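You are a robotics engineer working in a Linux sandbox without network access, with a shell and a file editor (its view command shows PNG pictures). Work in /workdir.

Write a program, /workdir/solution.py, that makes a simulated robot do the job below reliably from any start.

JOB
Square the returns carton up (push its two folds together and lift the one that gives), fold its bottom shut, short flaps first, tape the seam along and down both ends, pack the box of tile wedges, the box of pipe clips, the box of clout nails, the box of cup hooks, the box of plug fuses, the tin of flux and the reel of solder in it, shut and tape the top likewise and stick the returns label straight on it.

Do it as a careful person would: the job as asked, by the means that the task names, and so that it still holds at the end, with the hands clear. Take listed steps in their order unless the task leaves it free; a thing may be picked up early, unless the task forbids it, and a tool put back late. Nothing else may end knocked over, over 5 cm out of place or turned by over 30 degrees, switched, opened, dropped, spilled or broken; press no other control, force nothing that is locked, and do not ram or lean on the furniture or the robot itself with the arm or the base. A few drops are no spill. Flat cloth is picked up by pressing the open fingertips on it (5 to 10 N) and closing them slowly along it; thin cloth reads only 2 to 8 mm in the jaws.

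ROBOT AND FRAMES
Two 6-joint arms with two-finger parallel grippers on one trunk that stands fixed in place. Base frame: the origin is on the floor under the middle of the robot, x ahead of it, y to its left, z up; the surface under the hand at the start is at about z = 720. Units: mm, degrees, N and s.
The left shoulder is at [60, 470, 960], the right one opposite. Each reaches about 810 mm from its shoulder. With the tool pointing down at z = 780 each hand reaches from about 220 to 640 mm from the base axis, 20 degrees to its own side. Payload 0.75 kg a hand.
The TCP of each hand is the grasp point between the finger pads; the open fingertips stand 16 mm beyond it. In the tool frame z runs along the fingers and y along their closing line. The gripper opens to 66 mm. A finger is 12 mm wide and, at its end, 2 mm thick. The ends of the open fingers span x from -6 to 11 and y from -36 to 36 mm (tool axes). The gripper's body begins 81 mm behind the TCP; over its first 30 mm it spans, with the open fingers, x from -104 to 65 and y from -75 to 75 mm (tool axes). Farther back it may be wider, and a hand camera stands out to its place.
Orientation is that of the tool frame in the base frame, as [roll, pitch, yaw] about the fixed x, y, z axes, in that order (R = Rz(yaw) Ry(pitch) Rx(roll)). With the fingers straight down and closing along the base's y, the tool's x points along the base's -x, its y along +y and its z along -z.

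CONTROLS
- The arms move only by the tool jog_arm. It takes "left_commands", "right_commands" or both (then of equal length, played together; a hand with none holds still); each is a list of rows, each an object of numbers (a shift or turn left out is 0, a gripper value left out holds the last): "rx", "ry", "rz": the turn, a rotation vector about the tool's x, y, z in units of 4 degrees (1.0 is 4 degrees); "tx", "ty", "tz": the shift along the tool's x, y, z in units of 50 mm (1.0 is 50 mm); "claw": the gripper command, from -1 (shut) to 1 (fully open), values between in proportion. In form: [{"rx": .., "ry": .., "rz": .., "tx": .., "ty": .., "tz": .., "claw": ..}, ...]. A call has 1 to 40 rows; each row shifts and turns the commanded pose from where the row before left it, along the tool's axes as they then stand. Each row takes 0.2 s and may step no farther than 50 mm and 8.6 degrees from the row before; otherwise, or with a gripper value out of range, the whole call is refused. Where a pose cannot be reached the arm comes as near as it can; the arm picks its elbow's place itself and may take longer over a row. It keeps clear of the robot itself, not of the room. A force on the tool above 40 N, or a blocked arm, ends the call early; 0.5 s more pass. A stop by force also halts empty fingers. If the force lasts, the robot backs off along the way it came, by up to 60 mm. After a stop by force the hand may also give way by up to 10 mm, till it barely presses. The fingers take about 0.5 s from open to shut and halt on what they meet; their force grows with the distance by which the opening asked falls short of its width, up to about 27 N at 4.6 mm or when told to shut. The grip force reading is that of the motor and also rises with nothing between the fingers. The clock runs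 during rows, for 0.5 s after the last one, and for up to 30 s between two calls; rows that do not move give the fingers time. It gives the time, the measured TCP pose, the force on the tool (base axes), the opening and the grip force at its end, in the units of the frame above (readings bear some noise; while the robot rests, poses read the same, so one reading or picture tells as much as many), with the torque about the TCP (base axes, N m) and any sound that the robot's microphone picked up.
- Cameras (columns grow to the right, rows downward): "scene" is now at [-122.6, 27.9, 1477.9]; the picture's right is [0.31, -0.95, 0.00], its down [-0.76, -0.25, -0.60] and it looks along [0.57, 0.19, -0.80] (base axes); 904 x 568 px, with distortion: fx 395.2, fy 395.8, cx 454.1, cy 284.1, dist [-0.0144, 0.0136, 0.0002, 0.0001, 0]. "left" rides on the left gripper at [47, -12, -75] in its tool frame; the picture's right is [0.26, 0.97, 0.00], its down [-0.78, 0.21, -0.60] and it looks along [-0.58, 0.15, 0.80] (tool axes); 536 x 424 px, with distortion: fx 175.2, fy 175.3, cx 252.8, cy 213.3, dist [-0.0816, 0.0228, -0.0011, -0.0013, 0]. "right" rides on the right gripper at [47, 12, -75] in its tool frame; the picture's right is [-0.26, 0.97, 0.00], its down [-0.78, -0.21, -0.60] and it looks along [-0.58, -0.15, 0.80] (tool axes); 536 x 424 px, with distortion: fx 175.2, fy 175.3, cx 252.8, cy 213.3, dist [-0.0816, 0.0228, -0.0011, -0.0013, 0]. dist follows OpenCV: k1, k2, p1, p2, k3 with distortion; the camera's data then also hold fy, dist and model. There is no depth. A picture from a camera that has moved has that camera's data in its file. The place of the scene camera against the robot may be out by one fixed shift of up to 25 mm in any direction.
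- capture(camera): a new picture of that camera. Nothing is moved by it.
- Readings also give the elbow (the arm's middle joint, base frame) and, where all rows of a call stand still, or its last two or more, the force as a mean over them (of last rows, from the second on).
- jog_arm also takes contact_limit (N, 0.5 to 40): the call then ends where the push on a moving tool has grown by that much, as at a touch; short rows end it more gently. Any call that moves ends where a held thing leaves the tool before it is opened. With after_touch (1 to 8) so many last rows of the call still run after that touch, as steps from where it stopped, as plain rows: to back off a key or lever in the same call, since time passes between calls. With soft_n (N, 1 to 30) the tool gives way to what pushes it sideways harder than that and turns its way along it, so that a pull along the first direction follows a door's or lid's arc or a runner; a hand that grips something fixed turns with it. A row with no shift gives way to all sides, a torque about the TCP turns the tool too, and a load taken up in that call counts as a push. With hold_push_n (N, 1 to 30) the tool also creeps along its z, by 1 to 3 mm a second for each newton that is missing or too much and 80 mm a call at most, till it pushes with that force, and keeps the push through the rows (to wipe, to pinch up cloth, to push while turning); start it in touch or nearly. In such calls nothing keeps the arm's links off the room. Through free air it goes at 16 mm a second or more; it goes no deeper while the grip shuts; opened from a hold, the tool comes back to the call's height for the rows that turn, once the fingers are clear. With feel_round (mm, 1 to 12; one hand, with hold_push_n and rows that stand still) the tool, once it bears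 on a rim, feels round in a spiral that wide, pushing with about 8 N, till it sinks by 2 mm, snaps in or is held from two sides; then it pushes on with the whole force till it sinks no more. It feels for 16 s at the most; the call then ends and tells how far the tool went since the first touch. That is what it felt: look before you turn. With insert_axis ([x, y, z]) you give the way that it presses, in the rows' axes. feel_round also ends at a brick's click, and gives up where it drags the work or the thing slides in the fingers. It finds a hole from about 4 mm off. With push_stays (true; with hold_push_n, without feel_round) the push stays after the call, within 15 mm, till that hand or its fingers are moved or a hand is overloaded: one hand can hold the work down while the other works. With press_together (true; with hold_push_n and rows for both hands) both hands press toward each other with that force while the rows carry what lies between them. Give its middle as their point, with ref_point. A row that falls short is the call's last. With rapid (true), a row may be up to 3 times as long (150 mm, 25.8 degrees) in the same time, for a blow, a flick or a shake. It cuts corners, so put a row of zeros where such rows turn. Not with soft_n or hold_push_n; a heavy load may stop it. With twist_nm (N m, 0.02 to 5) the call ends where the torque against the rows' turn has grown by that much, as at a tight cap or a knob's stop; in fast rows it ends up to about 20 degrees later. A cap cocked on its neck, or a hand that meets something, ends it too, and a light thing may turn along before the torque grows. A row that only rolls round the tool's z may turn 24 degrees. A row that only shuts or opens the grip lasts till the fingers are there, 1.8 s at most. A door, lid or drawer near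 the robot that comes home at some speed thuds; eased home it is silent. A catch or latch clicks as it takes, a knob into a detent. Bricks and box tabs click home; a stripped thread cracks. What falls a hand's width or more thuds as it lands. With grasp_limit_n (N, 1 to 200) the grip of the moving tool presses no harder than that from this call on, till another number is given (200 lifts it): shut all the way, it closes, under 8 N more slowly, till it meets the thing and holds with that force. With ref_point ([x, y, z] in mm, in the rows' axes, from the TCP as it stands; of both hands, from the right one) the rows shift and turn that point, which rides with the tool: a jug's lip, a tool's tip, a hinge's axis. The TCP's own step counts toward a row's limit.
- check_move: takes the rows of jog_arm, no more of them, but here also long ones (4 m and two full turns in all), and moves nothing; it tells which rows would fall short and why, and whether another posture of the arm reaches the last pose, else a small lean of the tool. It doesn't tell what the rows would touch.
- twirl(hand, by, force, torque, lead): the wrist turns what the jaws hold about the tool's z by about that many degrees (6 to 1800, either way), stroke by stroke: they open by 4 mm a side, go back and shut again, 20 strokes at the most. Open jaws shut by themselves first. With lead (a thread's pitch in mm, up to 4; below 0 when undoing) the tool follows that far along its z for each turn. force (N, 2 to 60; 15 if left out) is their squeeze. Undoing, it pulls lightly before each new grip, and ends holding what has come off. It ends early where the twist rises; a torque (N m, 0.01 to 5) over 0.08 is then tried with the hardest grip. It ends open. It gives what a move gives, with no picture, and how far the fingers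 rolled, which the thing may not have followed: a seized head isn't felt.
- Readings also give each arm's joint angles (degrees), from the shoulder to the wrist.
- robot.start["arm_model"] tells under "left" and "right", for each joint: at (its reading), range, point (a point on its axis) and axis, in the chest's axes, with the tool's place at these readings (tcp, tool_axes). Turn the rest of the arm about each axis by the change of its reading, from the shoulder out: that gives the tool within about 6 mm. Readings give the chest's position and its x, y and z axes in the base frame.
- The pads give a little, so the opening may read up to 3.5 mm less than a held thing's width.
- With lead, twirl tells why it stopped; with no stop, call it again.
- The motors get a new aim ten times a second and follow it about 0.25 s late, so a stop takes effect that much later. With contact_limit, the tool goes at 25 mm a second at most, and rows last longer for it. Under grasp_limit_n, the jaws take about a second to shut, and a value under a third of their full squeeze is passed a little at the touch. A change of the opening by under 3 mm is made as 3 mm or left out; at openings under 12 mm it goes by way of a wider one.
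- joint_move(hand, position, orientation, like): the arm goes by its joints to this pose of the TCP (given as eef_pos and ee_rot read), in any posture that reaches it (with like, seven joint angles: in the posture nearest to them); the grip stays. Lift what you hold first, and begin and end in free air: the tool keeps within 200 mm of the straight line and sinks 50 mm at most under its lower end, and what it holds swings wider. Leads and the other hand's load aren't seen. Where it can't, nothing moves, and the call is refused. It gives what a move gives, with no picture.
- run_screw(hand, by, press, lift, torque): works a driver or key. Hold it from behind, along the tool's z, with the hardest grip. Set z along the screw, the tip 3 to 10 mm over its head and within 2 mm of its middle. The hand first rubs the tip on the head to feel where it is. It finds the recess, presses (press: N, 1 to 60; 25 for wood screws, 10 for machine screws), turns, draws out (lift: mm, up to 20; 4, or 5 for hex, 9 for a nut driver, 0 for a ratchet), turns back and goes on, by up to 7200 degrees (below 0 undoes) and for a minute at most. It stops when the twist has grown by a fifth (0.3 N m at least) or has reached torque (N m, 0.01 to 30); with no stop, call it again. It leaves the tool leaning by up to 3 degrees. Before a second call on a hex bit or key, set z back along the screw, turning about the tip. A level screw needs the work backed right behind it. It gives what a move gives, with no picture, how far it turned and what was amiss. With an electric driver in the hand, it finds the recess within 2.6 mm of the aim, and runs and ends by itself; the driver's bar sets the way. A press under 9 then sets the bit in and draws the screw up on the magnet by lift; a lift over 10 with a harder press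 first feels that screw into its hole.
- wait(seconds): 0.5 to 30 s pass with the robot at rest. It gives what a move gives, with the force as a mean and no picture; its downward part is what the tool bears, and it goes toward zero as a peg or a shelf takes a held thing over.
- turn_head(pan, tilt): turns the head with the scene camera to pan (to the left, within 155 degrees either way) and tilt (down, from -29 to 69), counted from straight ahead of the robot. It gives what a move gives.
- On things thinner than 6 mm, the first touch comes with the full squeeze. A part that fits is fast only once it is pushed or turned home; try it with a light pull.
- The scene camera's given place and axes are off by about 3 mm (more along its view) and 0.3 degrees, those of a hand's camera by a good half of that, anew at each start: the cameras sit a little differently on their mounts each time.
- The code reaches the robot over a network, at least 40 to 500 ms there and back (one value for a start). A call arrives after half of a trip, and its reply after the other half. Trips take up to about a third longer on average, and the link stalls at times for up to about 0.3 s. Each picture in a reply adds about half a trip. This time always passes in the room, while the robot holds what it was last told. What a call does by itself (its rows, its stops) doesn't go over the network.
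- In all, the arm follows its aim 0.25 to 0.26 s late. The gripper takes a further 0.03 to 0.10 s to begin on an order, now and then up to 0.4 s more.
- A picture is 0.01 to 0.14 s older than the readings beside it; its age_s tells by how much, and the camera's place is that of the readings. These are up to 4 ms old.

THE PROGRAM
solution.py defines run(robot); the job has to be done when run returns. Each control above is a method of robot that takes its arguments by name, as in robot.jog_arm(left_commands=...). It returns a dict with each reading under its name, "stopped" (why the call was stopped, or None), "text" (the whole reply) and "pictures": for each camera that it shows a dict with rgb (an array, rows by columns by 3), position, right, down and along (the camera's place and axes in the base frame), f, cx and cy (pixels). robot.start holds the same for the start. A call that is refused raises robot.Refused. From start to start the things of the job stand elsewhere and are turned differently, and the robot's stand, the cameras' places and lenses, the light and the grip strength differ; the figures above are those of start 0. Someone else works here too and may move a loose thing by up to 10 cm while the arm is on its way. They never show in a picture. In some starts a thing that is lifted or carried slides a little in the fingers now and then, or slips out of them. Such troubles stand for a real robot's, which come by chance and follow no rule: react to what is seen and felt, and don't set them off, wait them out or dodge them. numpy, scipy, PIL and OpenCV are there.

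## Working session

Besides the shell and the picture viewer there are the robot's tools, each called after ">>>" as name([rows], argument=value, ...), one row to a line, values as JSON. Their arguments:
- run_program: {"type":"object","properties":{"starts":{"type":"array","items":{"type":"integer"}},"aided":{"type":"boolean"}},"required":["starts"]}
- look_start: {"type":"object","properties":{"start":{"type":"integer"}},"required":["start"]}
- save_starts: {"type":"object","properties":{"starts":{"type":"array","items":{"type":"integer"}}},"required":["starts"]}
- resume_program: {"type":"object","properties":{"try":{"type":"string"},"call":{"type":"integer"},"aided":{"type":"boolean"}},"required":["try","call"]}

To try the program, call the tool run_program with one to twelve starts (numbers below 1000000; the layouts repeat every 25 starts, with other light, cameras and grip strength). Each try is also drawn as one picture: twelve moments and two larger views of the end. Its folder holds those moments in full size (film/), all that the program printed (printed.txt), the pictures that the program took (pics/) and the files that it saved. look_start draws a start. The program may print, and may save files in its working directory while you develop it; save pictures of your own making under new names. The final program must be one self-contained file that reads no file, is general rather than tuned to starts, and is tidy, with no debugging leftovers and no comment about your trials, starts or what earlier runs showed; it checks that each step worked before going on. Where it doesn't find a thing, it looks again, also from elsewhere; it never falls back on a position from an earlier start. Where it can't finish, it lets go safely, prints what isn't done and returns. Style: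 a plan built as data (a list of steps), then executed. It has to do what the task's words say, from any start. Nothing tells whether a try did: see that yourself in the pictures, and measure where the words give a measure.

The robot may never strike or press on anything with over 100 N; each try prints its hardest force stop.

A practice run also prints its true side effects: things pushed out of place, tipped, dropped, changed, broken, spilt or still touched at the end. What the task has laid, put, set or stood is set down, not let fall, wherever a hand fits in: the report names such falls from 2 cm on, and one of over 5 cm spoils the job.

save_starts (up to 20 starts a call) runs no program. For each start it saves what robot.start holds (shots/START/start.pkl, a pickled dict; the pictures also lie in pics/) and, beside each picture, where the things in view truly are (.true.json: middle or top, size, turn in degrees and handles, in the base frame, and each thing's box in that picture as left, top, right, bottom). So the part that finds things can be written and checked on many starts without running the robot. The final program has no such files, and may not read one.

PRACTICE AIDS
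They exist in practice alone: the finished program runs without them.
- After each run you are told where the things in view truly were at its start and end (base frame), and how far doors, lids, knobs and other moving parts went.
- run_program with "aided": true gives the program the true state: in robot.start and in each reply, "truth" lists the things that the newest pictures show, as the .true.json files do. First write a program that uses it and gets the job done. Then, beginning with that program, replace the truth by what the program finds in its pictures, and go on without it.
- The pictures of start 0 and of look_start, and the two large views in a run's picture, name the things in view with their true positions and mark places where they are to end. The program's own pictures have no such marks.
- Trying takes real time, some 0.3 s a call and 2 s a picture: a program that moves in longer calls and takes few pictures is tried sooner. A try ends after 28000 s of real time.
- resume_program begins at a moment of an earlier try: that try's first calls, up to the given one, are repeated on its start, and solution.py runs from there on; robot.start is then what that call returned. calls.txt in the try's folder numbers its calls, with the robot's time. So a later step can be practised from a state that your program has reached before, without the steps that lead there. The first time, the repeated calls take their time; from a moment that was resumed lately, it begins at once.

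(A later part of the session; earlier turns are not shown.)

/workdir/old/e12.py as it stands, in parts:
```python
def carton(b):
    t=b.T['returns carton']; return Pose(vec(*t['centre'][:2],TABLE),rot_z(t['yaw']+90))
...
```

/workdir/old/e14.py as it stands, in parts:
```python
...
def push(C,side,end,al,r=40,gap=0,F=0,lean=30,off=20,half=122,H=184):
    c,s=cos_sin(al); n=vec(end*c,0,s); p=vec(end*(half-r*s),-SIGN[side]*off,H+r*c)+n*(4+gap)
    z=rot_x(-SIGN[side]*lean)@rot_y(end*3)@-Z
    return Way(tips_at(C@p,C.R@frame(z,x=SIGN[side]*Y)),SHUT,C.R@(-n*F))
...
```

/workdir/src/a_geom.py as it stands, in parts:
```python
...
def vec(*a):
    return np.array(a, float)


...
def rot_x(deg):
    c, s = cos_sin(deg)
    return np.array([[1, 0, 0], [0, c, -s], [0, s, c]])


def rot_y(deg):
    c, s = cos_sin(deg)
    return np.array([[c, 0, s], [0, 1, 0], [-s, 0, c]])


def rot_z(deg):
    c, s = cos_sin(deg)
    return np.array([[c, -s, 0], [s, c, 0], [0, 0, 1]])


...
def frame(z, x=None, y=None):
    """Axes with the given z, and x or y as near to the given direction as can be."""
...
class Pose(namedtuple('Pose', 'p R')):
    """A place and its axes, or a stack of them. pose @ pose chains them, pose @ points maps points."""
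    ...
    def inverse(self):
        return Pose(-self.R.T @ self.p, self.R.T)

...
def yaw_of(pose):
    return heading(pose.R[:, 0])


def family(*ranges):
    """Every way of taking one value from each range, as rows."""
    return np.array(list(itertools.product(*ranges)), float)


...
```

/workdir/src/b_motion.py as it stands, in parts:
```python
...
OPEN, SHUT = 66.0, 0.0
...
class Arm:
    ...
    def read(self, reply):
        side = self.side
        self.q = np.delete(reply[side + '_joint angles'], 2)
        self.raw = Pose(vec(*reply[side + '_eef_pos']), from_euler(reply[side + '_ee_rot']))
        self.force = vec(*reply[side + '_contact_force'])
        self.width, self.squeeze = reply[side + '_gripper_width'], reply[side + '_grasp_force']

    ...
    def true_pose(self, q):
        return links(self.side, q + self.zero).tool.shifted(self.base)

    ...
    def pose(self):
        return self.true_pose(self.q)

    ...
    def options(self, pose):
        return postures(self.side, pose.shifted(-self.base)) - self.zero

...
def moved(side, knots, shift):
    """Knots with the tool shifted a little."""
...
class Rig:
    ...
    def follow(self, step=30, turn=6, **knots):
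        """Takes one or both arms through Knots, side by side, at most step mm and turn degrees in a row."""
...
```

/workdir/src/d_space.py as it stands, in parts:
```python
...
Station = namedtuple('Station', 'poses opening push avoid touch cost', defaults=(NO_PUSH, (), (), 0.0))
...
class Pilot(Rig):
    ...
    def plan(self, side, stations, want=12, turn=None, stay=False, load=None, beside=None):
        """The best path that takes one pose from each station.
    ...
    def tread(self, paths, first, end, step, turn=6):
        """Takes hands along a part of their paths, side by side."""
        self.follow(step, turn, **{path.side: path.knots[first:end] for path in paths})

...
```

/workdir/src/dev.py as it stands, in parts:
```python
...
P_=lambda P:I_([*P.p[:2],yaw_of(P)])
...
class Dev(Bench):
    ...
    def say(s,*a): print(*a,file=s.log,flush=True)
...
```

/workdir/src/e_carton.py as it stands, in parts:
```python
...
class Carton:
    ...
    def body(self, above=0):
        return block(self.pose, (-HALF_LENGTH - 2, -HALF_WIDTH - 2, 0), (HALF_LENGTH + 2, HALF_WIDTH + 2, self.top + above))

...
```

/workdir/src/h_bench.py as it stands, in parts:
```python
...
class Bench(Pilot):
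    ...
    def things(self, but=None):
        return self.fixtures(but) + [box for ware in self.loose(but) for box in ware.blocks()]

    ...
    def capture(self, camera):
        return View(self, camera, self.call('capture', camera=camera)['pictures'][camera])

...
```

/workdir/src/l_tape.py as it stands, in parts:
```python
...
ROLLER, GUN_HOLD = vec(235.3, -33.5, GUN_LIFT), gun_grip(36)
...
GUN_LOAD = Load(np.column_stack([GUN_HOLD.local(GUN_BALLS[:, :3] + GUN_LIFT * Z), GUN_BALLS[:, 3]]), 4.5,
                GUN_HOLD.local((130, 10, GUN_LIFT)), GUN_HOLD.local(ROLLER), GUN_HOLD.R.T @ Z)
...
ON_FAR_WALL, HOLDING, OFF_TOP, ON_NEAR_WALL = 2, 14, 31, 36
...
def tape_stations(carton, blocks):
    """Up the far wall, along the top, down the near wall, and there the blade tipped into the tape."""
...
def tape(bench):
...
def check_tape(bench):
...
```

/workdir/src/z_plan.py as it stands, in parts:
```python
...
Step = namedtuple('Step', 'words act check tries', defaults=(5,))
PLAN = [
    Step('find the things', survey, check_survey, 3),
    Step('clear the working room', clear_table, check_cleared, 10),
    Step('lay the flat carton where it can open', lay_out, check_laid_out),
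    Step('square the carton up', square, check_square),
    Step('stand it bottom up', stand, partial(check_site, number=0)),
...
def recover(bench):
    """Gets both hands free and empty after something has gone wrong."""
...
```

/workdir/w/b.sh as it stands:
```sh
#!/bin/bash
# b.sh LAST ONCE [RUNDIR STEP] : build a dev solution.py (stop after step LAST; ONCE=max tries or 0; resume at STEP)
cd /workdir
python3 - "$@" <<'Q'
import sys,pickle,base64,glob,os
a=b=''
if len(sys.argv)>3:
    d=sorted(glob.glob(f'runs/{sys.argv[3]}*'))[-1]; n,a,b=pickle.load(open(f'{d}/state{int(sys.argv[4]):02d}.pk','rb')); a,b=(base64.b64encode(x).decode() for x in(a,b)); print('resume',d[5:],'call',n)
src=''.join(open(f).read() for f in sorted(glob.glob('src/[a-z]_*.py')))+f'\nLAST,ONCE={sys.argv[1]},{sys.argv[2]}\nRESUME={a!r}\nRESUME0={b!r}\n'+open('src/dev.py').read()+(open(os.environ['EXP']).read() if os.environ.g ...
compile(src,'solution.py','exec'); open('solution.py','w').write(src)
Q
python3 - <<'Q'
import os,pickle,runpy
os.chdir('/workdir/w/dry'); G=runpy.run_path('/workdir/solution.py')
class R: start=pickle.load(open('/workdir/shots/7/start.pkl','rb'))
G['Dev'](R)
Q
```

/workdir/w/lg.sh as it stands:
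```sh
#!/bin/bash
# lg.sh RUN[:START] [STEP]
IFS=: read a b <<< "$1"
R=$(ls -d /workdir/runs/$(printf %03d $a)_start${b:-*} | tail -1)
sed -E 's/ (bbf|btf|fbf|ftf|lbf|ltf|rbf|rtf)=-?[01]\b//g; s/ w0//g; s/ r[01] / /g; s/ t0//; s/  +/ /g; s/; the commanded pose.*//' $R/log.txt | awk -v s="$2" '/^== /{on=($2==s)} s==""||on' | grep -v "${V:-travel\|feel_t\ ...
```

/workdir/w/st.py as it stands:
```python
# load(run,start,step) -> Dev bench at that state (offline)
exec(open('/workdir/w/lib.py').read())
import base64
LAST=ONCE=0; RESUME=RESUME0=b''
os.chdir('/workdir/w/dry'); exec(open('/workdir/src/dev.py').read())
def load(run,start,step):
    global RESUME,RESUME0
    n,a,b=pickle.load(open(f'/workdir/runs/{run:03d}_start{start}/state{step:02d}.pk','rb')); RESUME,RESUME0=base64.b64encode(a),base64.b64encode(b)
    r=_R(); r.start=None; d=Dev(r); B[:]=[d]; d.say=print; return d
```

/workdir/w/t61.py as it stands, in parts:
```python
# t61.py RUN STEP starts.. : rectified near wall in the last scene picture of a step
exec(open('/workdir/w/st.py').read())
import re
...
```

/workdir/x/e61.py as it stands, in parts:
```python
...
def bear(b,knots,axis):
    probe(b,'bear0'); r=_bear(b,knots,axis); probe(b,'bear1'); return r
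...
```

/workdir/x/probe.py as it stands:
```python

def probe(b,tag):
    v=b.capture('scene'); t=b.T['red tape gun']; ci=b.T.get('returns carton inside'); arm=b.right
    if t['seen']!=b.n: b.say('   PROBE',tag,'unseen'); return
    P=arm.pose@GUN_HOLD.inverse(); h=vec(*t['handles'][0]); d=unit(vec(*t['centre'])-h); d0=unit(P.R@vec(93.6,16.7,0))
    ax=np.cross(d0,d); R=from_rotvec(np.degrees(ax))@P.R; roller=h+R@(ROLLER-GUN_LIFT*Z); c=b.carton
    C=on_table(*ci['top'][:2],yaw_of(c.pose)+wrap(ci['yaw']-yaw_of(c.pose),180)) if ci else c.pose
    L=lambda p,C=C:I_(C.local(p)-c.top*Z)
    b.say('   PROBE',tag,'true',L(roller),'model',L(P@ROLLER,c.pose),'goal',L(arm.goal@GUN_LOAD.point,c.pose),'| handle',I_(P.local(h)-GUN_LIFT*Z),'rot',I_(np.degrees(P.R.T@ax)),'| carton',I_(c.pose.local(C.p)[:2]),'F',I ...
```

```bash
cd /workdir; cat src/f_looks.py src/g_eyes.py
```

```text
# ---------------------------------------------------------------- what things look like

# A paint is a hue (log red and log blue over green), and ranges of its strength and of its log brightness,
# all against the colour of the table.
Paint = namedtuple('Paint', 'red blue weakest strongest darkest lightest')
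PAINTS = {
    'table': Paint(0, 0, 0, 0, -0.55, 0.15),
    'card': Paint(0.2, -0.29, 0.7, 2.6, -2.4, 0.1), 'tape': Paint(0.4, -0.62, 0.3, 1.3, -1.8, 0.3),
    'yellow': Paint(0.18, -1, 0.5, 1.4, -1.6, 0), 'blue': Paint(-0.54, 0.52, 0.45, 1.6, -1.9, 0),
    'orange': Paint(0.62, -0.55, 0.6, 1.5, -1.7, 0), 'green': Paint(-0.6, -0.2, 0.4, 1.6, -1.9, 0),
    'purple': Paint(0.23, 0.55, 0.45, 1.5, -2, 0), 'red': Paint(1, -0.03, 0.3, 1.4, -1.8, 0.2)}
PATCHY = ('table', 'yellow', 'blue', 'orange', 'green', 'purple')
# A shade is the log brightness at which it begins, and how much farther it is beyond doubt.
SHADES = {'pale': (-0.18, 0.35), 'dim': (-0.22, -0.42), 'dark': (-0.5, -0.35), 'sooty': (-0.3, -0.35)}
Part = namedtuple('Part', 'paint points facing', defaults=(None,))


def drum(x, y, radius, zs):
    return np.array([[x + radius * c, y + radius * s, z] for c, s in map(cos_sin, range(0, 360, 20)) for z in zs])


def corners(box):
    return box.pose @ (family((-1, 1), (-1, 1), (-1, 1)) * box.half)


def plate(length, width, z):
    return family((-length / 2, length / 2), (-width / 2, width / 2), (z,))


def box_parts(size, paint):
    """A small box: coloured ends, and a white top and sides with a dark band along them."""
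    length, width, top = size
    ends = (-length / 2, length / 2)
    return [Part(paint, family(ends, (-width / 2, width / 2), (0, top))),
            *(Part(name, family(ends, (s * width / 2,), (f * top, top - f * top)), s * Y)
              for s in (1, -1) for name, f in ((None, 0), ('dim', 0.3))),
            Part(None, plate(length, width, top), Z), Part('pale', plate(length - 4, width - 4, top), Z),
            Part(None, plate(length, 0.52 * width, top), Z), Part('dim', plate(length, 0.4 * width, top), Z)]


def tin_parts(size, paint):
    radius, top = size[0] / 2, size[2]
    return [Part(paint, drum(0, 0, radius, (0, top - 6))), Part(None, drum(0, 0, radius, (top - 6, top))),
            Part(paint, plate(33, 17, top), Z)]


def reel_parts(size, paint):
    radius, top = size[0] / 2, size[2]
    return [Part(paint, drum(0, 0, radius, (0, 2))), Part(None, drum(0, 0, radius - 3, (2, top - 2))),
            Part(paint, drum(0, 0, radius, (top - 2, top))), Part(None, plate(40, 16, top))]


def amid_table(parts):
    """A thing's parts with a strip of bare table round them."""
    outline = cv2.convexHull(np.concatenate([part.points for part in parts])[:, :2].astype(np.float32))[:, 0]
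    feet = np.pad(outline, ((0, 0), (0, 1)))[:, None]
    return [Part(paint, (feet + drum(0, 0, reach, (0,))[::2]).reshape(-1, 3)) for paint, reach in (('table', 22), (None, 9))] + parts


# The gun lies on its side; its axes start on the table under the handle, with x toward the nose.
GUN_LIFT = 29.0
GUN_PARTS = [Part('red', family((-58, 68), (-11, 11), (14, 44))), Part('dim', drum(235, -34, 11, (4, 54))),
             Part('tape', drum(131, 25, 54, (4, 54))), Part(None, drum(131, 25, 53, (54,))),
             Part('red', drum(131, 25, 37, (55,)))]
# The label's axes start under its middle, with x toward the feeder that it stands out from.
LABEL_LIFT = 75.0
LABEL_PARTS = [Part('dark', family((-25, 83), (-59, 59), (0, LABEL_LIFT - 1))), Part('pale', plate(114, 76, LABEL_LIFT), Z),
               Part(None, plate(100, 64, LABEL_LIFT), Z)]


def tube_parts(angle):
    """The carton lying open-ended on its front wall, with its side walls raised by an angle toward -y."""
    c, s = cos_sin(abs(angle))
    ring = np.array([(120, 2), (-120, 2), (-120 - 170 * c - 2 * s, 6 + 170 * s), (120 - 170 * c + 2 * s, 6 + 170 * s)])
    return [Part('card', np.array([(x, y, z + dz) for x in (-reach, reach) for y, z in (ring[i - 1], ring[i]) for dz in (-2, 2)]))
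            for i, reach in enumerate((133, 137, 133, 137))]


def carton_parts(top, folds):
    """The standing carton. What it holds, and its label, are left undrawn."""
    carton = Carton(WORLD, top)
    parts = [Part('card', family((-HALF_LENGTH, HALF_LENGTH), (-HALF_WIDTH, HALF_WIDTH), (0, top - 2)))]
    for flap, fold in folds.items():
        half = HALF_WIDTH - 2 if flap in SHORT else HALF_LENGTH - 1
        parts.append(Part('card', carton.flap(flap, min(fold, 90)) @ family((0,), (-half, half), (0, FLAP - 2))))
    return parts + [Part(None, family((-100, 100), (-68, 68), (25, top)))] * (top == UPRIGHT)


# ---------------------------------------------------------------- finding things

TABLE_GRID = grid(vec(300, -420, TABLE), np.arange(0, 750, 8)[:, None] * Y, np.arange(0, 380, 8)[:, None] * X)


def table_colour(views):
    colours = np.concatenate([sample(view.rgb, view.project(TABLE_GRID)).reshape(-1, 3) for view in views]).astype(float)
    grey = colours[colours.max(1) < 1.4 * colours.min(1)]
    return np.median(grey[grey[:, 1] > 0.55 * np.percentile(grey[:, 1], 90)], 0)


def unhidden(view):
    """Which pixels of a picture show neither the arms nor the robot's slab."""
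    height, width = view.rgb.shape[:2]
    ground = view.on_level(np.mgrid[2:width:4, 2:height:4].T, SLAB.pose.p[2] + SLAB.half[2])
    free = (ground[..., 0] > SLAB.pose.p[0] + SLAB.half[0] + 4) | (view.pose.p[0] > 175)
    free = cv2.resize(free.astype(np.uint8), (width, height), interpolation=cv2.INTER_NEAREST)
    for side, (centres, radii) in view.arms.items():
        local = view.pose.local(centres)
        sizes = view.matrix[0, 0] * (radii + 4) * np.linalg.norm(local, axis=1) / np.maximum(local[:, 2], 1) ** 2
        some = slice(2 * len(FINGER) if side == view.camera else None)
        for pixel, size in zip(view.project(centres)[some], sizes[some]):
            if pixel[0] > -999 and size < 200:
                cv2.circle(free, pixel.round().astype(int).tolist(), round(size), 0, -1)
    if view.camera in SIDES:
        free[int(0.8 * height):] = 0
    return free


class Samples:
    """The colours that a picture shows at some points."""

    def __init__(self, view, points):
        pixels = view.project(points)
        self.seen = sample(view.free, pixels, cv2.INTER_NEAREST).astype(np.float32)
        if view.screen:
            self.seen[screens(view.screen, view.pose.p, points)] = 0
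        red, green, blue = np.moveaxis(np.log((sample(view.rgb, pixels) + np.float32(4)) / np.float32(view.white + 4)), -1, 0)
        self.red, self.blue, self.light = red - green, blue - green, (red + green + blue) / 3

    def unshaded(self, size):
        """A grid of samples with their brightness taken against the bare table, in squares of so many of them."""
        plain = (self.seen > 0) & (np.hypot(self.red, self.blue) < 0.25)
        if size < len(plain):
            coarse = np.where(plain, self.light, -1)[::4, ::4]
            table = cv2.resize(ndimage.percentile_filter(coarse, 85, size // 4), plain.shape[::-1])
        else:
            table = np.percentile(self.light[plain], 70) if plain.mean() > 0.05 else 0
        self.light -= np.clip(table, -1, 0.3)
        return self

    def likeness(self, name):
        paint = PAINTS[name]
        strength = (self.red * paint.red + self.blue * paint.blue) / (paint.red ** 2 + paint.blue ** 2 + 1e-9)
        strength = np.clip(strength, paint.weakest, paint.strongest)
        spread = 0.07 + 0.15 * np.hypot(self.red, self.blue) + 0.04 * np.maximum(-self.light, 0)
        off = np.hypot(self.red - strength * paint.red, self.blue - strength * paint.blue) / spread
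        shade = (self.light - np.clip(self.light, paint.darkest, paint.lightest)) / 0.2
        return np.exp(-off ** 2 - shade ** 2)

    def evidence(self, name):
        """From 1 where the paint shows to -1 where something else does; 0 where nothing can be told."""
        if name is None:
            return 0 * self.seen
        if name in PAINTS:
            return self.seen * (2 * self.likeness(name) - 1)
        middle, span = SHADES[name]
        shade = (self.light - middle) / span
        if name in ('dark', 'sooty'):
            shade = np.minimum(shade, 3.5 - 10 * np.hypot(self.red, self.blue))
        return self.seen * np.clip(shade, -1, 1)


class Patch:
    """A picture redrawn as seen straight toward a spot, to hold drawings of a thing against."""

    def __init__(self, view, centre, radius, size):
        self.pose = Pose(view.pose.p, frame(centre - view.pose.p, x=view.pose.R[:, 0] + 0.01))
        depth = norm(centre - view.pose.p)
        span = min(radius / depth, 1.4)
        ticks = np.linspace(-span, span, size)[:, None] * depth
        self.samples = Samples(view, grid(centre, ticks * self.pose.R[:, 0], ticks * self.pose.R[:, 1])).unshaded(size)
        self.size, self.scale = size, (size - 1) / 2 / span
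        self.names, self.maps = [None], self.samples.evidence(None).reshape(1, -1)

    def draw(self, parts, pose):
        canvas, eye = np.zeros((self.size, self.size), np.uint8), pose.local(self.pose.p)
        local = (self.pose.inverse() @ pose) @ np.concatenate([part.points for part in parts])
        pixels = (16 * (self.scale * local[:, :2] / np.maximum(local[:, 2:], 10) + (self.size - 1) / 2)).astype(np.int32)
        for paint, points, facing in parts:
            outline, pixels = pixels[:len(points)], pixels[len(points):]
            if paint not in self.names:
                self.names.append(paint)
                self.maps = np.vstack([self.maps, self.samples.evidence(paint).ravel()])
            if facing is None or (eye - points[0]) @ facing > 0:
                cv2.fillConvexPoly(canvas, cv2.convexHull(outline), self.names.index(paint), shift=4)
        return canvas.ravel()

    def judge(self, parts, pose):
        """The evidence for a drawing, and how many of its pixels are in view, paint by paint."""
        canvas = self.draw(parts, pose)
        inside = np.flatnonzero(canvas)
        paints = canvas[inside]
        return np.array([np.bincount(paints, weights, len(self.names))[1:]
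                         for weights in (self.maps[paints, inside], self.samples.seen.ravel()[inside], None)])


Fit = namedtuple('Fit', 'pose shape quality merit seen weight')


def patches_for(parts, views, pose, slack, size):
    """Patches that take in a thing, and the thing's radius."""
    points = pose @ np.concatenate([part.points for part in parts])
    centre = (points.min(0) + points.max(0)) / 2
    radius = np.linalg.norm(points - centre, axis=1).max()
    return [Patch(view, centre, 1.1 * radius + 2 * slack, size) for view in views], radius


def verdict(patches, parts, pose, shape=()):
    """How well a drawing suits some patches: its quality goes by the worst paint and its merit by all of them.

    A paint that hardly shows counts for little, and the quality allows for those that show in patches only."""
    evidence, seen, total = np.array([patch.judge(parts, pose) for patch in patches]).swapaxes(0, 1)
    doubt = 0.04 * seen.sum() + 1
    marks = (evidence.sum(0) + doubt / 2) / (seen.sum(0) + doubt)
    return Fit(pose, tuple(shape), (marks + 0.45 * np.isin(patches[0].names[1:], PATCHY)).min(), marks.mean() + marks.min(),
               (seen.sum(1) / (total.sum(1) + 1)).max(), evidence.sum(1) @ [patch.scale ** -2 for patch in patches])


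def fit(parts_of, views, pose, shape=(), slack=12, size=150, leash=math.inf):
    """The pose in a given one's level, and the shape numbers, at which a thing's drawing suits the pictures best."""
    patches, radius = patches_for(parts_of(*shape), views, pose, slack, size)

    def misfit(x):
        evidence = sum(patch.judge(parts_of(*x[3:]), pose @ slid(*x[:3]))[0].sum() for patch in patches)
        return 1000 * max(norm(x[:2]) - leash, 0) - evidence

    x = vec(0, 0, 0, *shape)
    for step in (slack, slack / 3):
        simplex = x + step * np.vstack([0 * x, np.diag([1, 1, 60 / radius] + [0.5] * len(shape))])
        x = optimize.minimize(misfit, x, method='Nelder-Mead', options={'initial_simplex': simplex, 'xatol': 0.25, 'fatol': 1e9}).x
    return verdict(patches, parts_of(*x[3:]), pose @ slid(*x[:3]), x[3:])


def top_view(parts):
    """Spots of a thing as seen from above, and of the table round it: paint, x, y and height."""
    tops = [(part, cv2.convexHull(part.points[:, :2].astype(np.float32))) for part in parts
            if part.facing is None or part.facing[2] > 0]
    points = np.concatenate([part.points for part in parts])[:, :2]
    low, high = points.min(0), points.max(0)
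    pitch = math.sqrt(np.prod(high - low) / 70)
    spots = []
    for x, y in itertools.product(*(np.linspace(a - 1.5 * pitch, b + 1.5 * pitch, round((b - a) / pitch) + 4)
                                    for a, b in zip(low, high))):
        depths = [cv2.pointPolygonTest(hull, (x, y), True) for _, hull in tops]
        over = [part for (part, _), depth in zip(tops, depths) if depth >= 0]
        if over and over[-1].paint:
            spots.append((over[-1].paint, x, y, over[-1].points[:, 2].max()))
        elif not over and -2 * pitch < max(depths) < -0.9 * pitch:
            spots.append(('table', x, y, 0))
    return spots


def search(parts, views, low, high, yaws, count):
    """The poses between two corners of the table at which a thing's top fits the pictures best."""
    spots, cell = top_view(parts), 4
    border = math.ceil(max(math.hypot(x, y) for _, x, y, _ in spots) / cell)
    rows, columns = (math.ceil((b - a) / cell) for a, b in zip(low, high))
    plane = grid(vec(*low, TABLE), cell * np.arange(-border, columns + border)[:, None] * Y,
                 cell * np.arange(-border, rows + border)[:, None] * X)
    maps = {}
    for height in {spot[3] for spot in spots}:
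        samples = [Samples(view, plane + height * Z).unshaded(36) for view in views]
        for paint in {spot[0] for spot in spots if spot[3] == height}:
            mean = sum(s.evidence(paint) for s in samples) / (0.5 + sum(s.seen for s in samples))
            maps[paint, height] = cv2.blur(mean, (2, 2)) * (0.25 if paint == 'table' else 1)
    scores = np.zeros((len(yaws), rows, columns), np.float32)
    for score, yaw in zip(scores, yaws):
        for paint, x, y, height in spots:
            i, j = border + np.round(rot_z(yaw)[:2, :2] @ (x, y) / cell).astype(int)
            score += maps[paint, height][i:i + rows, j:j + columns]
    best = scores.max(0)
    peaks = sorted(np.argwhere(best == ndimage.maximum_filter(best, 9)).tolist(), key=lambda at: -best[at[0], at[1]])
    return [on_table(low[0] + cell * i, low[1] + cell * j, yaws[scores[:, i, j].argmax()]) for i, j in peaks[:count]]


def best_views(views, point, count):
    """The pictures that show a point most closely."""
    def detail(view):
        around = point + family((-25, 25), (-25, 25), (0,))
        steep = -unit(point - view.pose.p)[2]
        return Samples(view, around).seen.mean() ** 2 * steep * view.matrix[0, 0] / norm(point - view.pose.p)

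    return sorted(views, key=detail)[-count:]
```

```bash
cd /workdir; cat > w/t62.py <<'Q'
# planned slope/roll/yaw of the tape's way
exec(open('/workdir/w/st.py').read())
run,step=int(sys.argv[1]),int(sys.argv[2])
for s in sys.argv[3:]:
    b=load(run,int(s),step); c=b.carton
    r=b.plan('right',tape_stations(c,b.things(b.gun)),turn=11,beside=[None],load=GUN_LOAD); o=[]
    for k in r.knots:
        R=c.pose.R.T@(b.right.true_pose(k.q)@GUN_HOLD.inverse()).R; w=R[:,2]
        o.append('%.0f/%.0f/%.0f'%(np.degrees(np.arctan2(-R[2,0],R[2,1])),np.degrees(np.arcsin(w[2])),np.degrees(np.arctan2(-w[0],w[1]))))
    print(s,' '.join(o[2:38:2]).replace('-0','0').replace('/0/0',''))
    if s==sys.argv[3]:
        for i in (2,9,14,22,30,36): print('   ',i,r.knots[i].q.round())
Q
export OMP_NUM_THREADS=1 OPENBLAS_NUM_THREADS=1; python3 w/t62.py 101 6 142 141 143 140 147 137; cat src/d_space.py | sed -n 95,270p
```

```text
142 85 85 80 80 70 54/-8/0 46 54 54 54 54 54 54 54 54 38 22 18
    2 [ 30.  21.  80.  44.  45. 110.]
    9 [ 34.  14.  78.  35.  46. 118.]
    14 [ 65.  -3. 113. 108. -16.  26.]
    22 [ 75.  -5. 111. 121. -25.  23.]
    30 [ 92.  -2. 108. 112. -39.  39.]
    36 [112.  23. 108.  80. -69.  57.]
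141 85 85 80 80 70 54/-8/4 46 54 54 54 54 54 54 54 54 38 22 18
143 85 85 80 80 70 54/-8/0 46 54 54 54 54 54 54 54 54 38 22 18
140 85 85 80 80 70 54/-8/0 46 54 54 54 54 54 54 54 54 38 22 18
147 85 85 80 80 66 50/-8/0 46 54 54 54 54 54 54 54 54 38 22 18
137 85 85 80 80 62/-4/0 46/-4/0 50 54 54 54 54 54 54 54 54 38 22 18

def route(side, start, goal, room):
    """Joint angles to pass on a way from start to goal. room(q) tells the arm's clearance."""
    ends = min(room(start), 25) - 1, min(room(goal), 25) - 1

    def length(a, b):
        return norm((a - b) * (6, 5, 4, 2, 2, 1))

    def clear(a, b):
        fractions = np.linspace(0, 1, 2 + int(length(a, b) / 14))
        path = (a + f * (b - a) for f in sorted(fractions, key=lambda v: (v * 7.3) % 1))
        return all(room(q) >= min(25, ends[0] + length(q, start) / 8, ends[1] + length(q, goal) / 8) for q in path)

    if clear(start, goal):
        return [goal]
    random = np.random.default_rng(0)
    f = random.uniform(-0.1, 1.1, (900, 1)) + random.normal(0, 0.2, (900, 6))
    vias = start + f * (goal - start) + random.normal((0, -12, -8, 0, 0, 0), (20, 18, 18, 15, 25, 10), (900, 6))
    vias = sorted((q for q in vias if margin(q) > 6 and q[2] > 25), key=lambda q: length(start, q) + length(q, goal))
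    out, back = [], []
    for via in vias:
        if room(via) < 30 or links(side, via).tool.p[0] < 120:
            continue
        reached, leads_on = clear(start, via), clear(via, goal)
        if reached and leads_on:
            return [via, goal]
        for pair in [(via, b) for b in back[:6]] * reached + [(a, via) for a in out[:6]] * leads_on:
            if clear(*pair):
                return [*pair, goal]
        out += [via] * reached
        back += [via] * leads_on
    raise OutOfReach(f'the {side} hand finds no free way')


def strain(q):
    """How near joint angles come to their limits, to a straight elbow and to a straight wrist."""
    spare, elbow = margin(q), np.nan_to_num(q[..., 2]) - UPPER_BEND
    cost = np.maximum(0, 1 - spare / 12) + 2 * np.maximum(0, 1 - elbow / 40) ** 2
    cost += 0.5 * np.maximum(0, 1 - np.abs(np.nan_to_num(q[..., 4])) / 15)
    return np.where((spare < 2.5) | (elbow < 14), np.inf, cost)


Station = namedtuple('Station', 'poses opening push avoid touch cost', defaults=(NO_PUSH, (), (), 0.0))
Path = namedtuple('Path', 'side knots picks cost room')


def picked(stations, picks):
    return [s._replace(poses=Pose(s.poses.p[picks], s.poses.R[picks]), cost=0.0) for s in stations]


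class Pilot(Rig):
    """The robot, with a sense of the room that its arms need."""

    def balls(self, side, q=None, opening=None, load=None):
        arm = self.arms[side]
        q = arm.aim if q is None else q
        return arm_balls(side, arm.true_pose(q), q, arm.opening if opening is None else opening, load or arm.load)

    def swept(self, side, knots=(Knot(None),), load=None):
        """The room that an arm takes as it stands, or at all of some knots."""
        return joined(*(coarse(self.balls(side, knot.q, knot.opening, load)) for knot in knots))

    def room_at(self, side, station, picks, q, load, partner):
        balls = arm_balls(side, Pose(station.poses.p[picks], station.poses.R[picks]), q, station.opening, load)
        body = Balls(balls.centres[:, -len(PALM) - len(LIMB_RADII):], balls.radii[-len(PALM) - len(LIMB_RADII):])
        shunned = Block(SLAB.pose.shifted(-1.5 * station.push), SLAB.half + 6)
        gaps = [gap_to_blocks(balls, [*station.avoid, SLAB, shunned]), gap_to_blocks(body, [*station.touch, TOP])]
        return np.min(gaps if partner is None else [*gaps, gap_between(balls, partner) - 15], 0)

    def costs(self, side, stations, want, turn, stay, load, partners):
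        """Dynamic programming over the stations' poses and both wrist postures."""
        arm, total, before, trail = self.arms[side], None, None, []
        for station, partner in zip(stations, partners):
            count = len(station.poses.p)
            q, axes = arm.options(station.poses).reshape(-1, 6), np.tile(station.poses.R.reshape(-1, 9), (2, 1))
            own = (strain(q).reshape(2, -1) + station.cost).ravel()
            live = np.flatnonzero(own < np.inf)
            if total is None:
                apart = np.abs(q[live] - arm.aim)
                reach, came = 0.02 * apart.sum(1) + np.where(stay & (apart.max(1) > 40), np.inf, 0), live
            else:
                was, was_q, was_axes = before
                barred = distance.cdist(q[live], was_q, 'chebyshev') > 40
                if turn is None:
                    barred |= live[:, None] % count != was % count
                else:
                    barred |= axes[live] @ was_axes.T < 1 + 2 * cos_sin(turn)[0]
                step = np.where(barred, np.inf, total + 0.04 * distance.cdist(q[live], was_q))
                reach, came = step.min(1), step.argmin(1)
            keep = reach < np.inf
            if not keep.any():
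                raise OutOfReach(f'the {side} hand cannot reach {station.poses.p[0].round()}')
            live, reach, came = live[keep], reach[keep], came[keep]
            picks, back = np.unique(live % count, return_inverse=True)
            room = self.room_at(side, station, picks, q[picks], load, partner)[back]
            keep = room > 0
            if not keep.any():
                raise OutOfReach(f'the {side} hand finds no room at {station.poses.p[0].round()}')
            live, room = live[keep], room[keep]
            total = reach[keep] + own[live] + 4 * np.maximum(0, 1 - room / want) ** 2
            before = live, q[live], axes[live]
            trail.append((live % count, q[live], came[keep], room))
        return total, trail

    def plan(self, side, stations, want=12, turn=None, stay=False, load=None, beside=None):
        """The best path that takes one pose from each station.

        The whole arm keeps clear of a station's blocks to avoid, and all but the fingers and their load of those to
        touch, if it can by want mm. From station to station the tool turns by turn degrees at most; without turn it
        takes the same pick at all of them. With stay the path begins near the present joint angles. The other arm
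        takes the room that beside lists, station by station (None for none), or else stands as it does."""
        partners = beside or [self.swept(other(side))]
        partners = partners + partners[-1:] * len(stations)
        total, trail = self.costs(side, stations, want, turn, stay, load or self.arms[side].load, partners)
        at, knots, picks, room = total.argmin(), [], [], math.inf
        for station, (pick, q, came, gap) in zip(stations[::-1], trail[::-1]):
            knots.insert(0, Knot(q[at], station.opening, station.push))
            picks.insert(0, pick[at])
            room, at = min(room, gap[at]), came[at]
        return Path(side, knots, picks, total.min() / len(stations), room)

    def rate(self, side, stations, want=12, beside=None):
        """For each pick, the cost of the path that takes it at all stations; infinite where there is none."""
        rates = np.full(len(stations[0].poses.p), np.inf)
        try:
            total, trail = self.costs(side, stations, want, None, False, NO_LOAD, [beside] * len(stations))
        except OutOfReach:
            return rates
        np.minimum.at(rates, trail[-1][0], total / len(stations))
        return rates

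    def plan_both(self, left, right, **how):
        """Paths that both hands pass side by side, station by station."""
        stations = {'left': left, 'right': right}
        for side in SIDES:
            first = self.plan(side, stations[side], beside=[None], **how)
            taken = [self.swept(side, [knot]) for knot in first.knots]
            try:
                second = self.plan(other(side), stations[other(side)], beside=taken, **how)
            except OutOfReach:
                if side == SIDES[-1]:
                    raise
                continue
            return sorted((first, second), key=lambda path: path.side)

    def travel(self, side, goal, blocks):
        """Takes an arm through free air to the given joint angles."""
        arm, partner = self.arms[side], self.swept(other(side))
        if np.abs(goal - arm.aim).max() < 0.1:
            return

        def room(q):
            balls = self.balls(side, q)
            if arm.load.up is not None and (arm.true_pose(q).R @ arm.load.up)[2] < -0.25:
                return -1
            return min(gap_to_blocks(balls, [*blocks, *FURNITURE]), gap_between(balls, partner) - 15)

        step, turn = (25, 4) if arm.load.weight else (40, 7)
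        self.follow(step, turn, **{side: [Knot(q) for q in route(side, arm.aim, goal, room)]})
        arm.trail = [goal]
        arm.learn()

    def approach(self, path, blocks):
        """Brings a hand to the beginning of its path."""
        side, (q, opening, _) = path.side, path.knots[0]
        self.travel(side, q, blocks)
        if opening != self.arms[side].opening:
            self.grip(**{side: opening})

    def tread(self, paths, first, end, step, turn=6):
        """Takes hands along a part of their paths, side by side."""
        self.follow(step, turn, **{path.side: path.knots[first:end] for path in paths})

    def retreat(self, *paths):
        """Takes hands back along their paths without pushing."""
        self.follow(14, **{path.side: slack(path.knots[::-1]) for path in paths})
```

```bash
cd /workdir; W=120 w/lg.sh 102:140 6 | grep -E "^ \[" | cut -c1-8 | tr '\n' ' '; python3 w/z.py 102:142 4 320 330 400,-80,950 160 173 179 186 140:180 140:193 140:199 140:206
```

```text
 [160s]   [173s]   [182s]   [184s]   [190s]   [192s]   [194s]   [196s]   [198s]   [200s]   [201s]   [203s]   [205s]   [206s]   [218s]  (640, 1280, 3)
```

```bash
cd /workdir; python3 w/z.py 102:142 4 320 330 400,-80,950 160 173 179 186 140:182 140:194 140:200 140:206
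```

```text
(640, 1280, 3)
```

View /workdir/w/m.jpg

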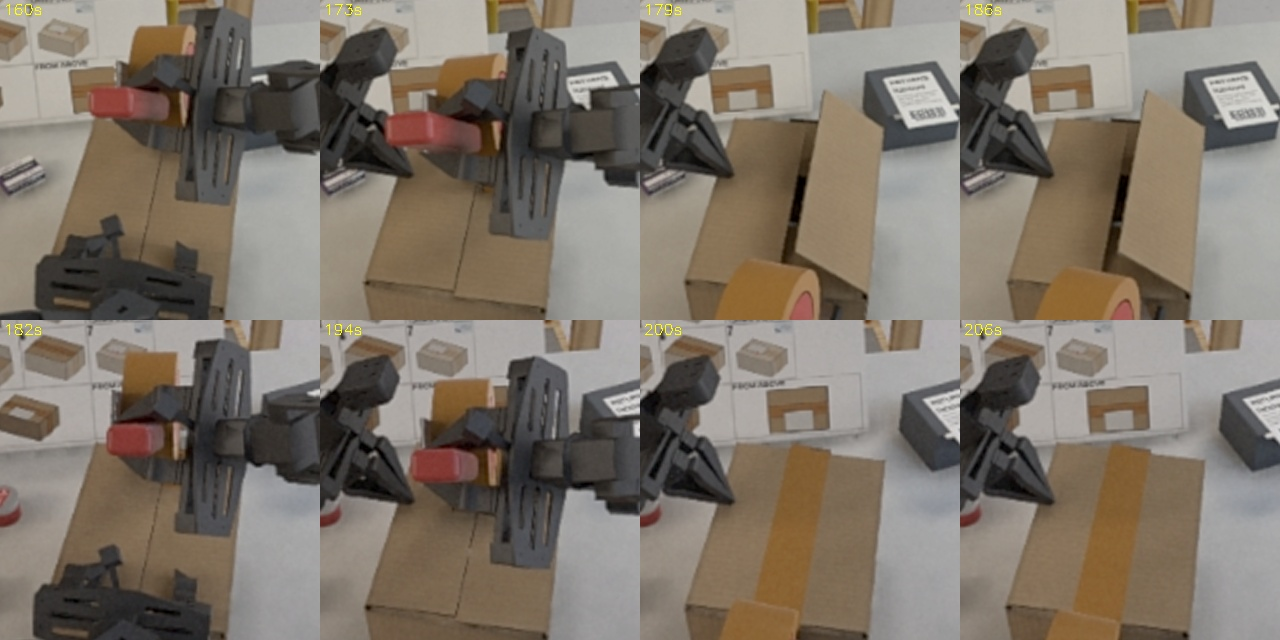

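```bash
cd /workdir; for d in runs/098_* runs/099_*; do echo "#${d:5}"; grep PROBE $d/log.txt | sed -E 's/.*PROBE ([^ ]+) true (-?[0-9]+),(-?[0-9]+),.*handle (-?[0-9]+),(-?[0-9]+),(-?[0-9]+) rot -?[0-9]+,(-?[0-9]+),.*/\1:y\3,u\4,w\6,r\7/' | head -14 | tr '\n' ' '; echo; done
```

```text
#098_start137
lifted:y243,u3,w-1,r0 first:y-1,u0,w-2,r0 far:y-5,u0,w-3,r0 far:y-6,u1,w-1,r0 far:y-7,u1,w-1,r1 far:y-7,u2,w-1,r1 up1:y-4,u2,w-2,r0 up2:y-5,u2,w-1,r1 up3:y-3,u2,w-1,r0 up4:y-2,u3,w-2,r0 up5:y-2,u4,w-1,r1 up6:y-2,u3,w-1,r0 up7:y-11,u2,w0,r1 holding:y-9,u6,w2,r3 
#098_start138
lifted:y436,u0,w-2,r-1 first:y-1,u0,w-3,r-1 far:y0,u0,w-3,r0 far:y1,u1,w-3,r0 far:y0,u1,w-3,r0 up1:y-1,u1,w-3,r0 up2:y-2,u1,w-4,r-1 up3:y-2,u1,w-3,r-1 up4:y0,u1,w-3,r0 up5:y2,u0,w-3,r-1 up6:y-11,u1,w-2,r1 up7:y-8,u1,w-1,r1 holding:y-3,u0,w-1,r1    PROBE last top true 109,-2,12 model 121,1,5 goal 114,0,12 | handle 0,-7,-1 rot 0,1,5 | carton 1,-1 F -1,-1,4 w22.0 
#098_start140
lifted:y431,u13,w-2,r-1 first:y-4,u2,w-5,r0 far:y-1,u2,w-5,r-1 far:y-3,u2,w-5,r0 far:y-5,u2,w-5,r0 far:y-4,u3,w-4,r1 up1:y-4,u4,w-4,r1 up2:y-3,u3,w-4,r0 up3:y-4,u4,w-4,r0 up4:y-2,u3,w-3,r1 up5:y-2,u2,w-4,r1 up6:y-5,u3,w-4,r1 up7:y-7,u5,w-2,r2 holding:y-11,u9,w-1,r3 
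#098_start142
lifted:y324,u1,w-3,r-2 first:y-2,u0,w0,r-1 far:y-1,u0,w1,r-1 far:y-2,u2,w1,r-1 far:y-1,u1,w2,r-1 far:y-4,u2,w2,r0 up1:y0,u3,w2,r-1 up2:y-1,u2,w2,r-1 up3:y-3,u1,w2,r0 up4:y-2,u2,w3,r0 up5:y-3,u0,w2,r0 up6:y-4,u1,w2,r-1 up7:y-9,u2,w3,r0 holding:y-4,u1,w4,r1 
#098_start146
lifted:y281,u5,w-2,r-1 first:y3,u4,w-9,r-2 far:y1,u5,w-9,r-2 far:y-2,u6,w-8,r-1 far:y1,u6,w-7,r-1 far:y1,u7,w-7,r-1 up1:y5,u7,w-8,r-2 up2:y3,u6,w-8,r-2 up3:y2,u6,w-8,r-2 up4:y5,u6,w-8,r-1 up5:y4,u6,w-7,r-1 up6:y3,u6,w-7,r-1 up7:y9,u6,w-8,r-2 holding:y8,u6,w-5,r-1 
#098_start149

#099_start146
first:y2,u4,w-9,r-1 ff6:y0,u4,w-8,r-1 ff8:y-3,u5,w-9,r-1 ff10:y-5,u5,w-8,r-2 ff12:y-6,u5,w-10,r-2 ff14:y-7,u7,w-10,r-3 ff16:y-7,u7,w-10,r-3 ff18:y-7,u6,w-10,r-3 ff20:y-9,u6,w-10,r-3 ff22:y-11,u7,w-10,r-3 
```

```bash
cd /workdir; cat > w/t63.py <<'Q'
exec(open('/workdir/w/st.py').read())
for run,s,step in ((101,142,6),(101,143,17)):
    b=load(run,s,step); c=b.carton; print(P_(c.pose) if 'P_' in globals() else (c.pose.p.round(),round(yaw_of(c.pose))))
    def q5(x,slope,roll,yaw):
        R=rot_z(yaw)@rot_x(roll)@rot_y(-slope)@frame(Y,x=-X)
        P=c.pose@Pose(vec(x,0,c.top+12)-R@ROLLER,R)@GUN_HOLD
        q=b.right.options(P)[0]; return q
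    for x in (-124,-100,-80,-60,-30,0,40,80,120):
        o=[]
        for mode in ('flat','roll','yaw'):
            best=None
            for slope in range(30,92,2):
                for a in (range(-30,31,1) if mode!='flat' else (0,)):
                    q=q5(x,slope,a*(mode=='roll'),a*(mode=='yaw'))
                    if np.isfinite(q[4]) and (best is None or abs(q[4])<best[0]): best=(abs(q[4]),slope,a)
            o.append('%s q5=%.0f slope %d a %d'%(mode,*best))
        print(x,' | '.join(o))
Q
export OMP_NUM_THREADS=1 OPENBLAS_NUM_THREADS=1; time python3 w/t63.py; grep -n "def work_sites" -A22 src/h_bench.py
```

```text
367,-67,164
-124 flat q5=8 slope 46 a 0 | roll q5=1 slope 50 a -6 | yaw q5=1 slope 42 a 6
-100 flat q5=10 slope 48 a 0 | roll q5=0 slope 52 a -7 | yaw q5=0 slope 42 a 9
-80 flat q5=12 slope 50 a 0 | roll q5=1 slope 54 a -8 | yaw q5=0 slope 42 a 11
-60 flat q5=14 slope 52 a 0 | roll q5=1 slope 56 a -10 | yaw q5=0 slope 42 a 13
-30 flat q5=17 slope 54 a 0 | roll q5=0 slope 60 a -11 | yaw q5=0 slope 42 a 16
0 flat q5=20 slope 58 a 0 | roll q5=1 slope 64 a -13 | yaw q5=0 slope 42 a 19
40 flat q5=23 slope 64 a 0 | roll q5=0 slope 68 a -14 | yaw q5=0 slope 42 a 24
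80 flat q5=25 slope 70 a 0 | roll q5=2 slope 74 a -16 | yaw q5=0 slope 42 a 29
120 flat q5=27 slope 76 a 0 | roll q5=1 slope 78 a -17 | yaw q5=5 slope 44 a 30
405,-54,153
-124 flat q5=7 slope 58 a 0 | roll q5=2 slope 60 a -4 | yaw q5=1 slope 54 a 6
-100 flat q5=8 slope 60 a 0 | roll q5=2 slope 64 a -5 | yaw q5=2 slope 54 a 9
-80 flat q5=9 slope 62 a 0 | roll q5=2 slope 66 a -5 | yaw q5=2 slope 56 a 9
-60 flat q5=11 slope 64 a 0 | roll q5=2 slope 68 a -6 | yaw q5=1 slope 56 a 11
-30 flat q5=12 slope 68 a 0 | roll q5=2 slope 70 a -6 | yaw q5=1 slope 56 a 14
0 flat q5=13 slope 72 a 0 | roll q5=1 slope 74 a -7 | yaw q5=1 slope 56 a 17
40 flat q5=15 slope 76 a 0 | roll q5=1 slope 78 a -8 | yaw q5=2 slope 56 a 22
80 flat q5=15 slope 82 a 0 | roll q5=1 slope 82 a -8 | yaw q5=2 slope 56 a 26
120 flat q5=16 slope 86 a 0 | roll q5=2 slope 86 a -8 | yaw q5=2 slope 56 a 30
261:def work_sites(bench):
262-    """Where the carton stands to have its bottom shut, to be packed and to have its top shut."""
263-    x = bench.low[0] + 125
264-    packing = on_table(max(x, 345), np.interp(x, (345, 420), (-25, 20)), np.interp(x, (345, 420), (160, 150)))
265-    return on_table(max(x, 389), -62, 163), packing, on_table(max(x, 412), -55, 152)
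real	0m9.829s
user	0m9.752s
sys	0m0.048s
```

```bash
cd /workdir; cat x/probe.py > x/e62.py; cat >> x/e62.py <<'Q'

VAR=dict(v=0)
def roller_station(carton, blocks, x, z, slopes, push=(0, 0), like=None, sway=(0,)):
    v=VAR['v']; top=len(sway)>1; r0=3*(v==2 and top); y0=5*(v>=1 and x>136 and z<5)
    rs,ys=(sway,sway) if v==0 or not top else ((0,-3) if v==2 else (0,),range(0,13,3))
    slopes, rolls, yaws = family(slopes, rs, ys).T
    R = np.array([rot_z(yaw+y0) @ rot_x(roll+r0) @ rot_y(-slope) @ frame(Y, x=-X) for slope, roll, yaw in zip(slopes, rolls, yaws)])
    cost = (np.abs(rolls) + np.abs(yaws)) / 6 + (np.abs(slopes - like) / 20 if like else 0)
    return Station(carton.pose @ Pose(vec(x, 0, carton.top + z) - R @ ROLLER, R) @ GUN_HOLD, SHUT,
                   carton.pose.R @ vec(push[0], 0, push[1]), blocks, [carton.body()], cost)
def start_tape(bench, run):
    seam = bench.carton.pose.R[:, 0]
    inward, shift = seam + 0.17 * Z, 0
    bench.heard = ''; bench.capture('right'); probe(bench,'first')
    bench.tread([run], 1, ON_FAR_WALL + 1, 5, 3)
    while 'rip' not in bench.heard and shift < 110 - 2.5 * bench.right.squeeze:
        shift += 6
        bench.follow(5, 3, right=moved('right', [run.knots[ON_FAR_WALL]], shift * inward))
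    probe(bench,'catch%d'%shift)
    shifts = [(shift + more) * inward for more in (5, 9, 12, 12)]
    shifts += [share * shifts[-1] for share in (1, 0.9, 0.7, 0.5)]
    shifts += [(shift + 12) * (ahead * seam - down * Z) for ahead, down in ((0.2, 0), (0.12, 0.08), (0.05, 0.14), (0, 0.16))]
    knots = [moved('right', [knot], by)[0] for knot, by in zip(run.knots[ON_FAR_WALL:], shifts)]
    top = moved('right', run.knots[HOLDING:OFF_TOP], shifts[-1]); knots+=top[:1]
    for a,c in ((0,4),(4,8),(8,10),(10,11),(11,13)):
        bench.follow(5, 3, right=knots[a:c]); probe(bench,'k%d'%(c+1))
    bench.capture('right')
    return top + run.knots[OFF_TOP:]
def end_tape(b,knots):
    seam, wall = b.carton.pose.R[:, 0], ON_NEAR_WALL - HOLDING
    for a,c in ((1,5),(5,17),(17,wall-1),(wall-1,wall+1)):
        b.follow(6,3,right=knots[a:c]); probe(b,'k%d'%(c+13))
    b.capture('right')
    knots = bear(b, knots[wall:], -seam)
    b.follow(5, 3, right=knots[1:2]); knots=bear(b, knots[1:], -seam)
    b.follow(5, 3, right=knots[1:2]); probe(b,'low')
    b.follow(5, 3, right=knots[2:])
def tapes(b):
    for v in (1,2,0):
        VAR['v']=v; b.say('!! variant',v)
        try: tape(b); check_tape(b)
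        except (Trouble,b.robot.Refused) as e: b.say('!!',str(e)[:80]); recover(b)
PLAN[6]=Step('tape',tapes,lambda b:0)
Q
cat > w/t64.py <<'Q'
exec(open('/workdir/w/st.py').read())
exec(open('/workdir/x/e62.py').read().split('def tapes')[0])
for v in (1,2):
  VAR['v']=v
  for run,s,step in ((101,142,6),(101,143,17),(101,141,6)):
    b=load(run,int(s),step); c=b.carton
    r=b.plan('right',tape_stations(c,b.things(b.gun)),turn=11,beside=[None],load=GUN_LOAD); o=[]
    for k in r.knots:
        R=c.pose.R.T@(b.right.true_pose(k.q)@GUN_HOLD.inverse()).R; w=R[:,2]
        o.append('%.0f/%.0f/%.0f'%(np.degrees(np.arctan2(-R[2,0],R[2,1])),np.degrees(np.arcsin(w[2])),np.degrees(np.arctan2(-w[0],w[1]))))
    print(s,' '.join(o[8:18]+o[32:38:2]).replace('-0','0').replace('/0/0',''), [tuple(k.q[3:5].round().astype(int).tolist()) for k in r.knots[9:16]])
Q
export OMP_NUM_THREADS=1 OPENBLAS_NUM_THREADS=1; python3 w/t64.py
```

```text
142 80 70 62 54/0/6 46/0/12 42/0/3 46 50 54 54 38 22/0/5 18/0/5 [(29, 34), (19, 23), (25, 16), (51, 9), (90, -13), (108, -16), (125, -16)]
143 80 75 66/0/3 58/0/9 54/0/3 54 54 54 54 54 38 22/0/5 22/0/5 [(43, 23), (37, 13), (59, 7), (96, -8), (98, -14), (98, -15), (99, -17)]
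141 80 70 62 54/0/6 46/0/12 38/0/9 42 46 50 54 38 22/0/5 18/0/5 [(32, 36), (21, 26), (24, 18), (42, 10), (74, -8), (104, -19), (118, -18)]
142 80 70 62/3/3 54/3/9 46/0/12 42/0/3 46/3/0 50/3/0 54/3/0 54/3/0 38 22/0/5 18/0/5 [(29, 34), (19, 28), (24, 21), (51, 9), (90, -13), (120, -19), (134, -19)]
143 80 75 66/0/3 58/0/9 54/0/3 54/3/0 54/3/0 54/3/0 54/3/0 54/3/0 38 22/0/5 22/0/5 [(43, 23), (37, 13), (59, 7), (96, -8), (117, -15), (116, -17), (114, -18)]
141 80 70 62/3/0 54/3/6 46/0/12 38/0/9 38/3/0 46/3/0 50/3/0 54/3/0 38 22/0/5 18/0/5 [(32, 36), (15, 30), (15, 22), (42, 10), (74, -8), (103, -23), (128, -21)]
```

```bash
cd /workdir; EXP=x/e62.py w/b.sh 6 0
```

```text
(no output)
```

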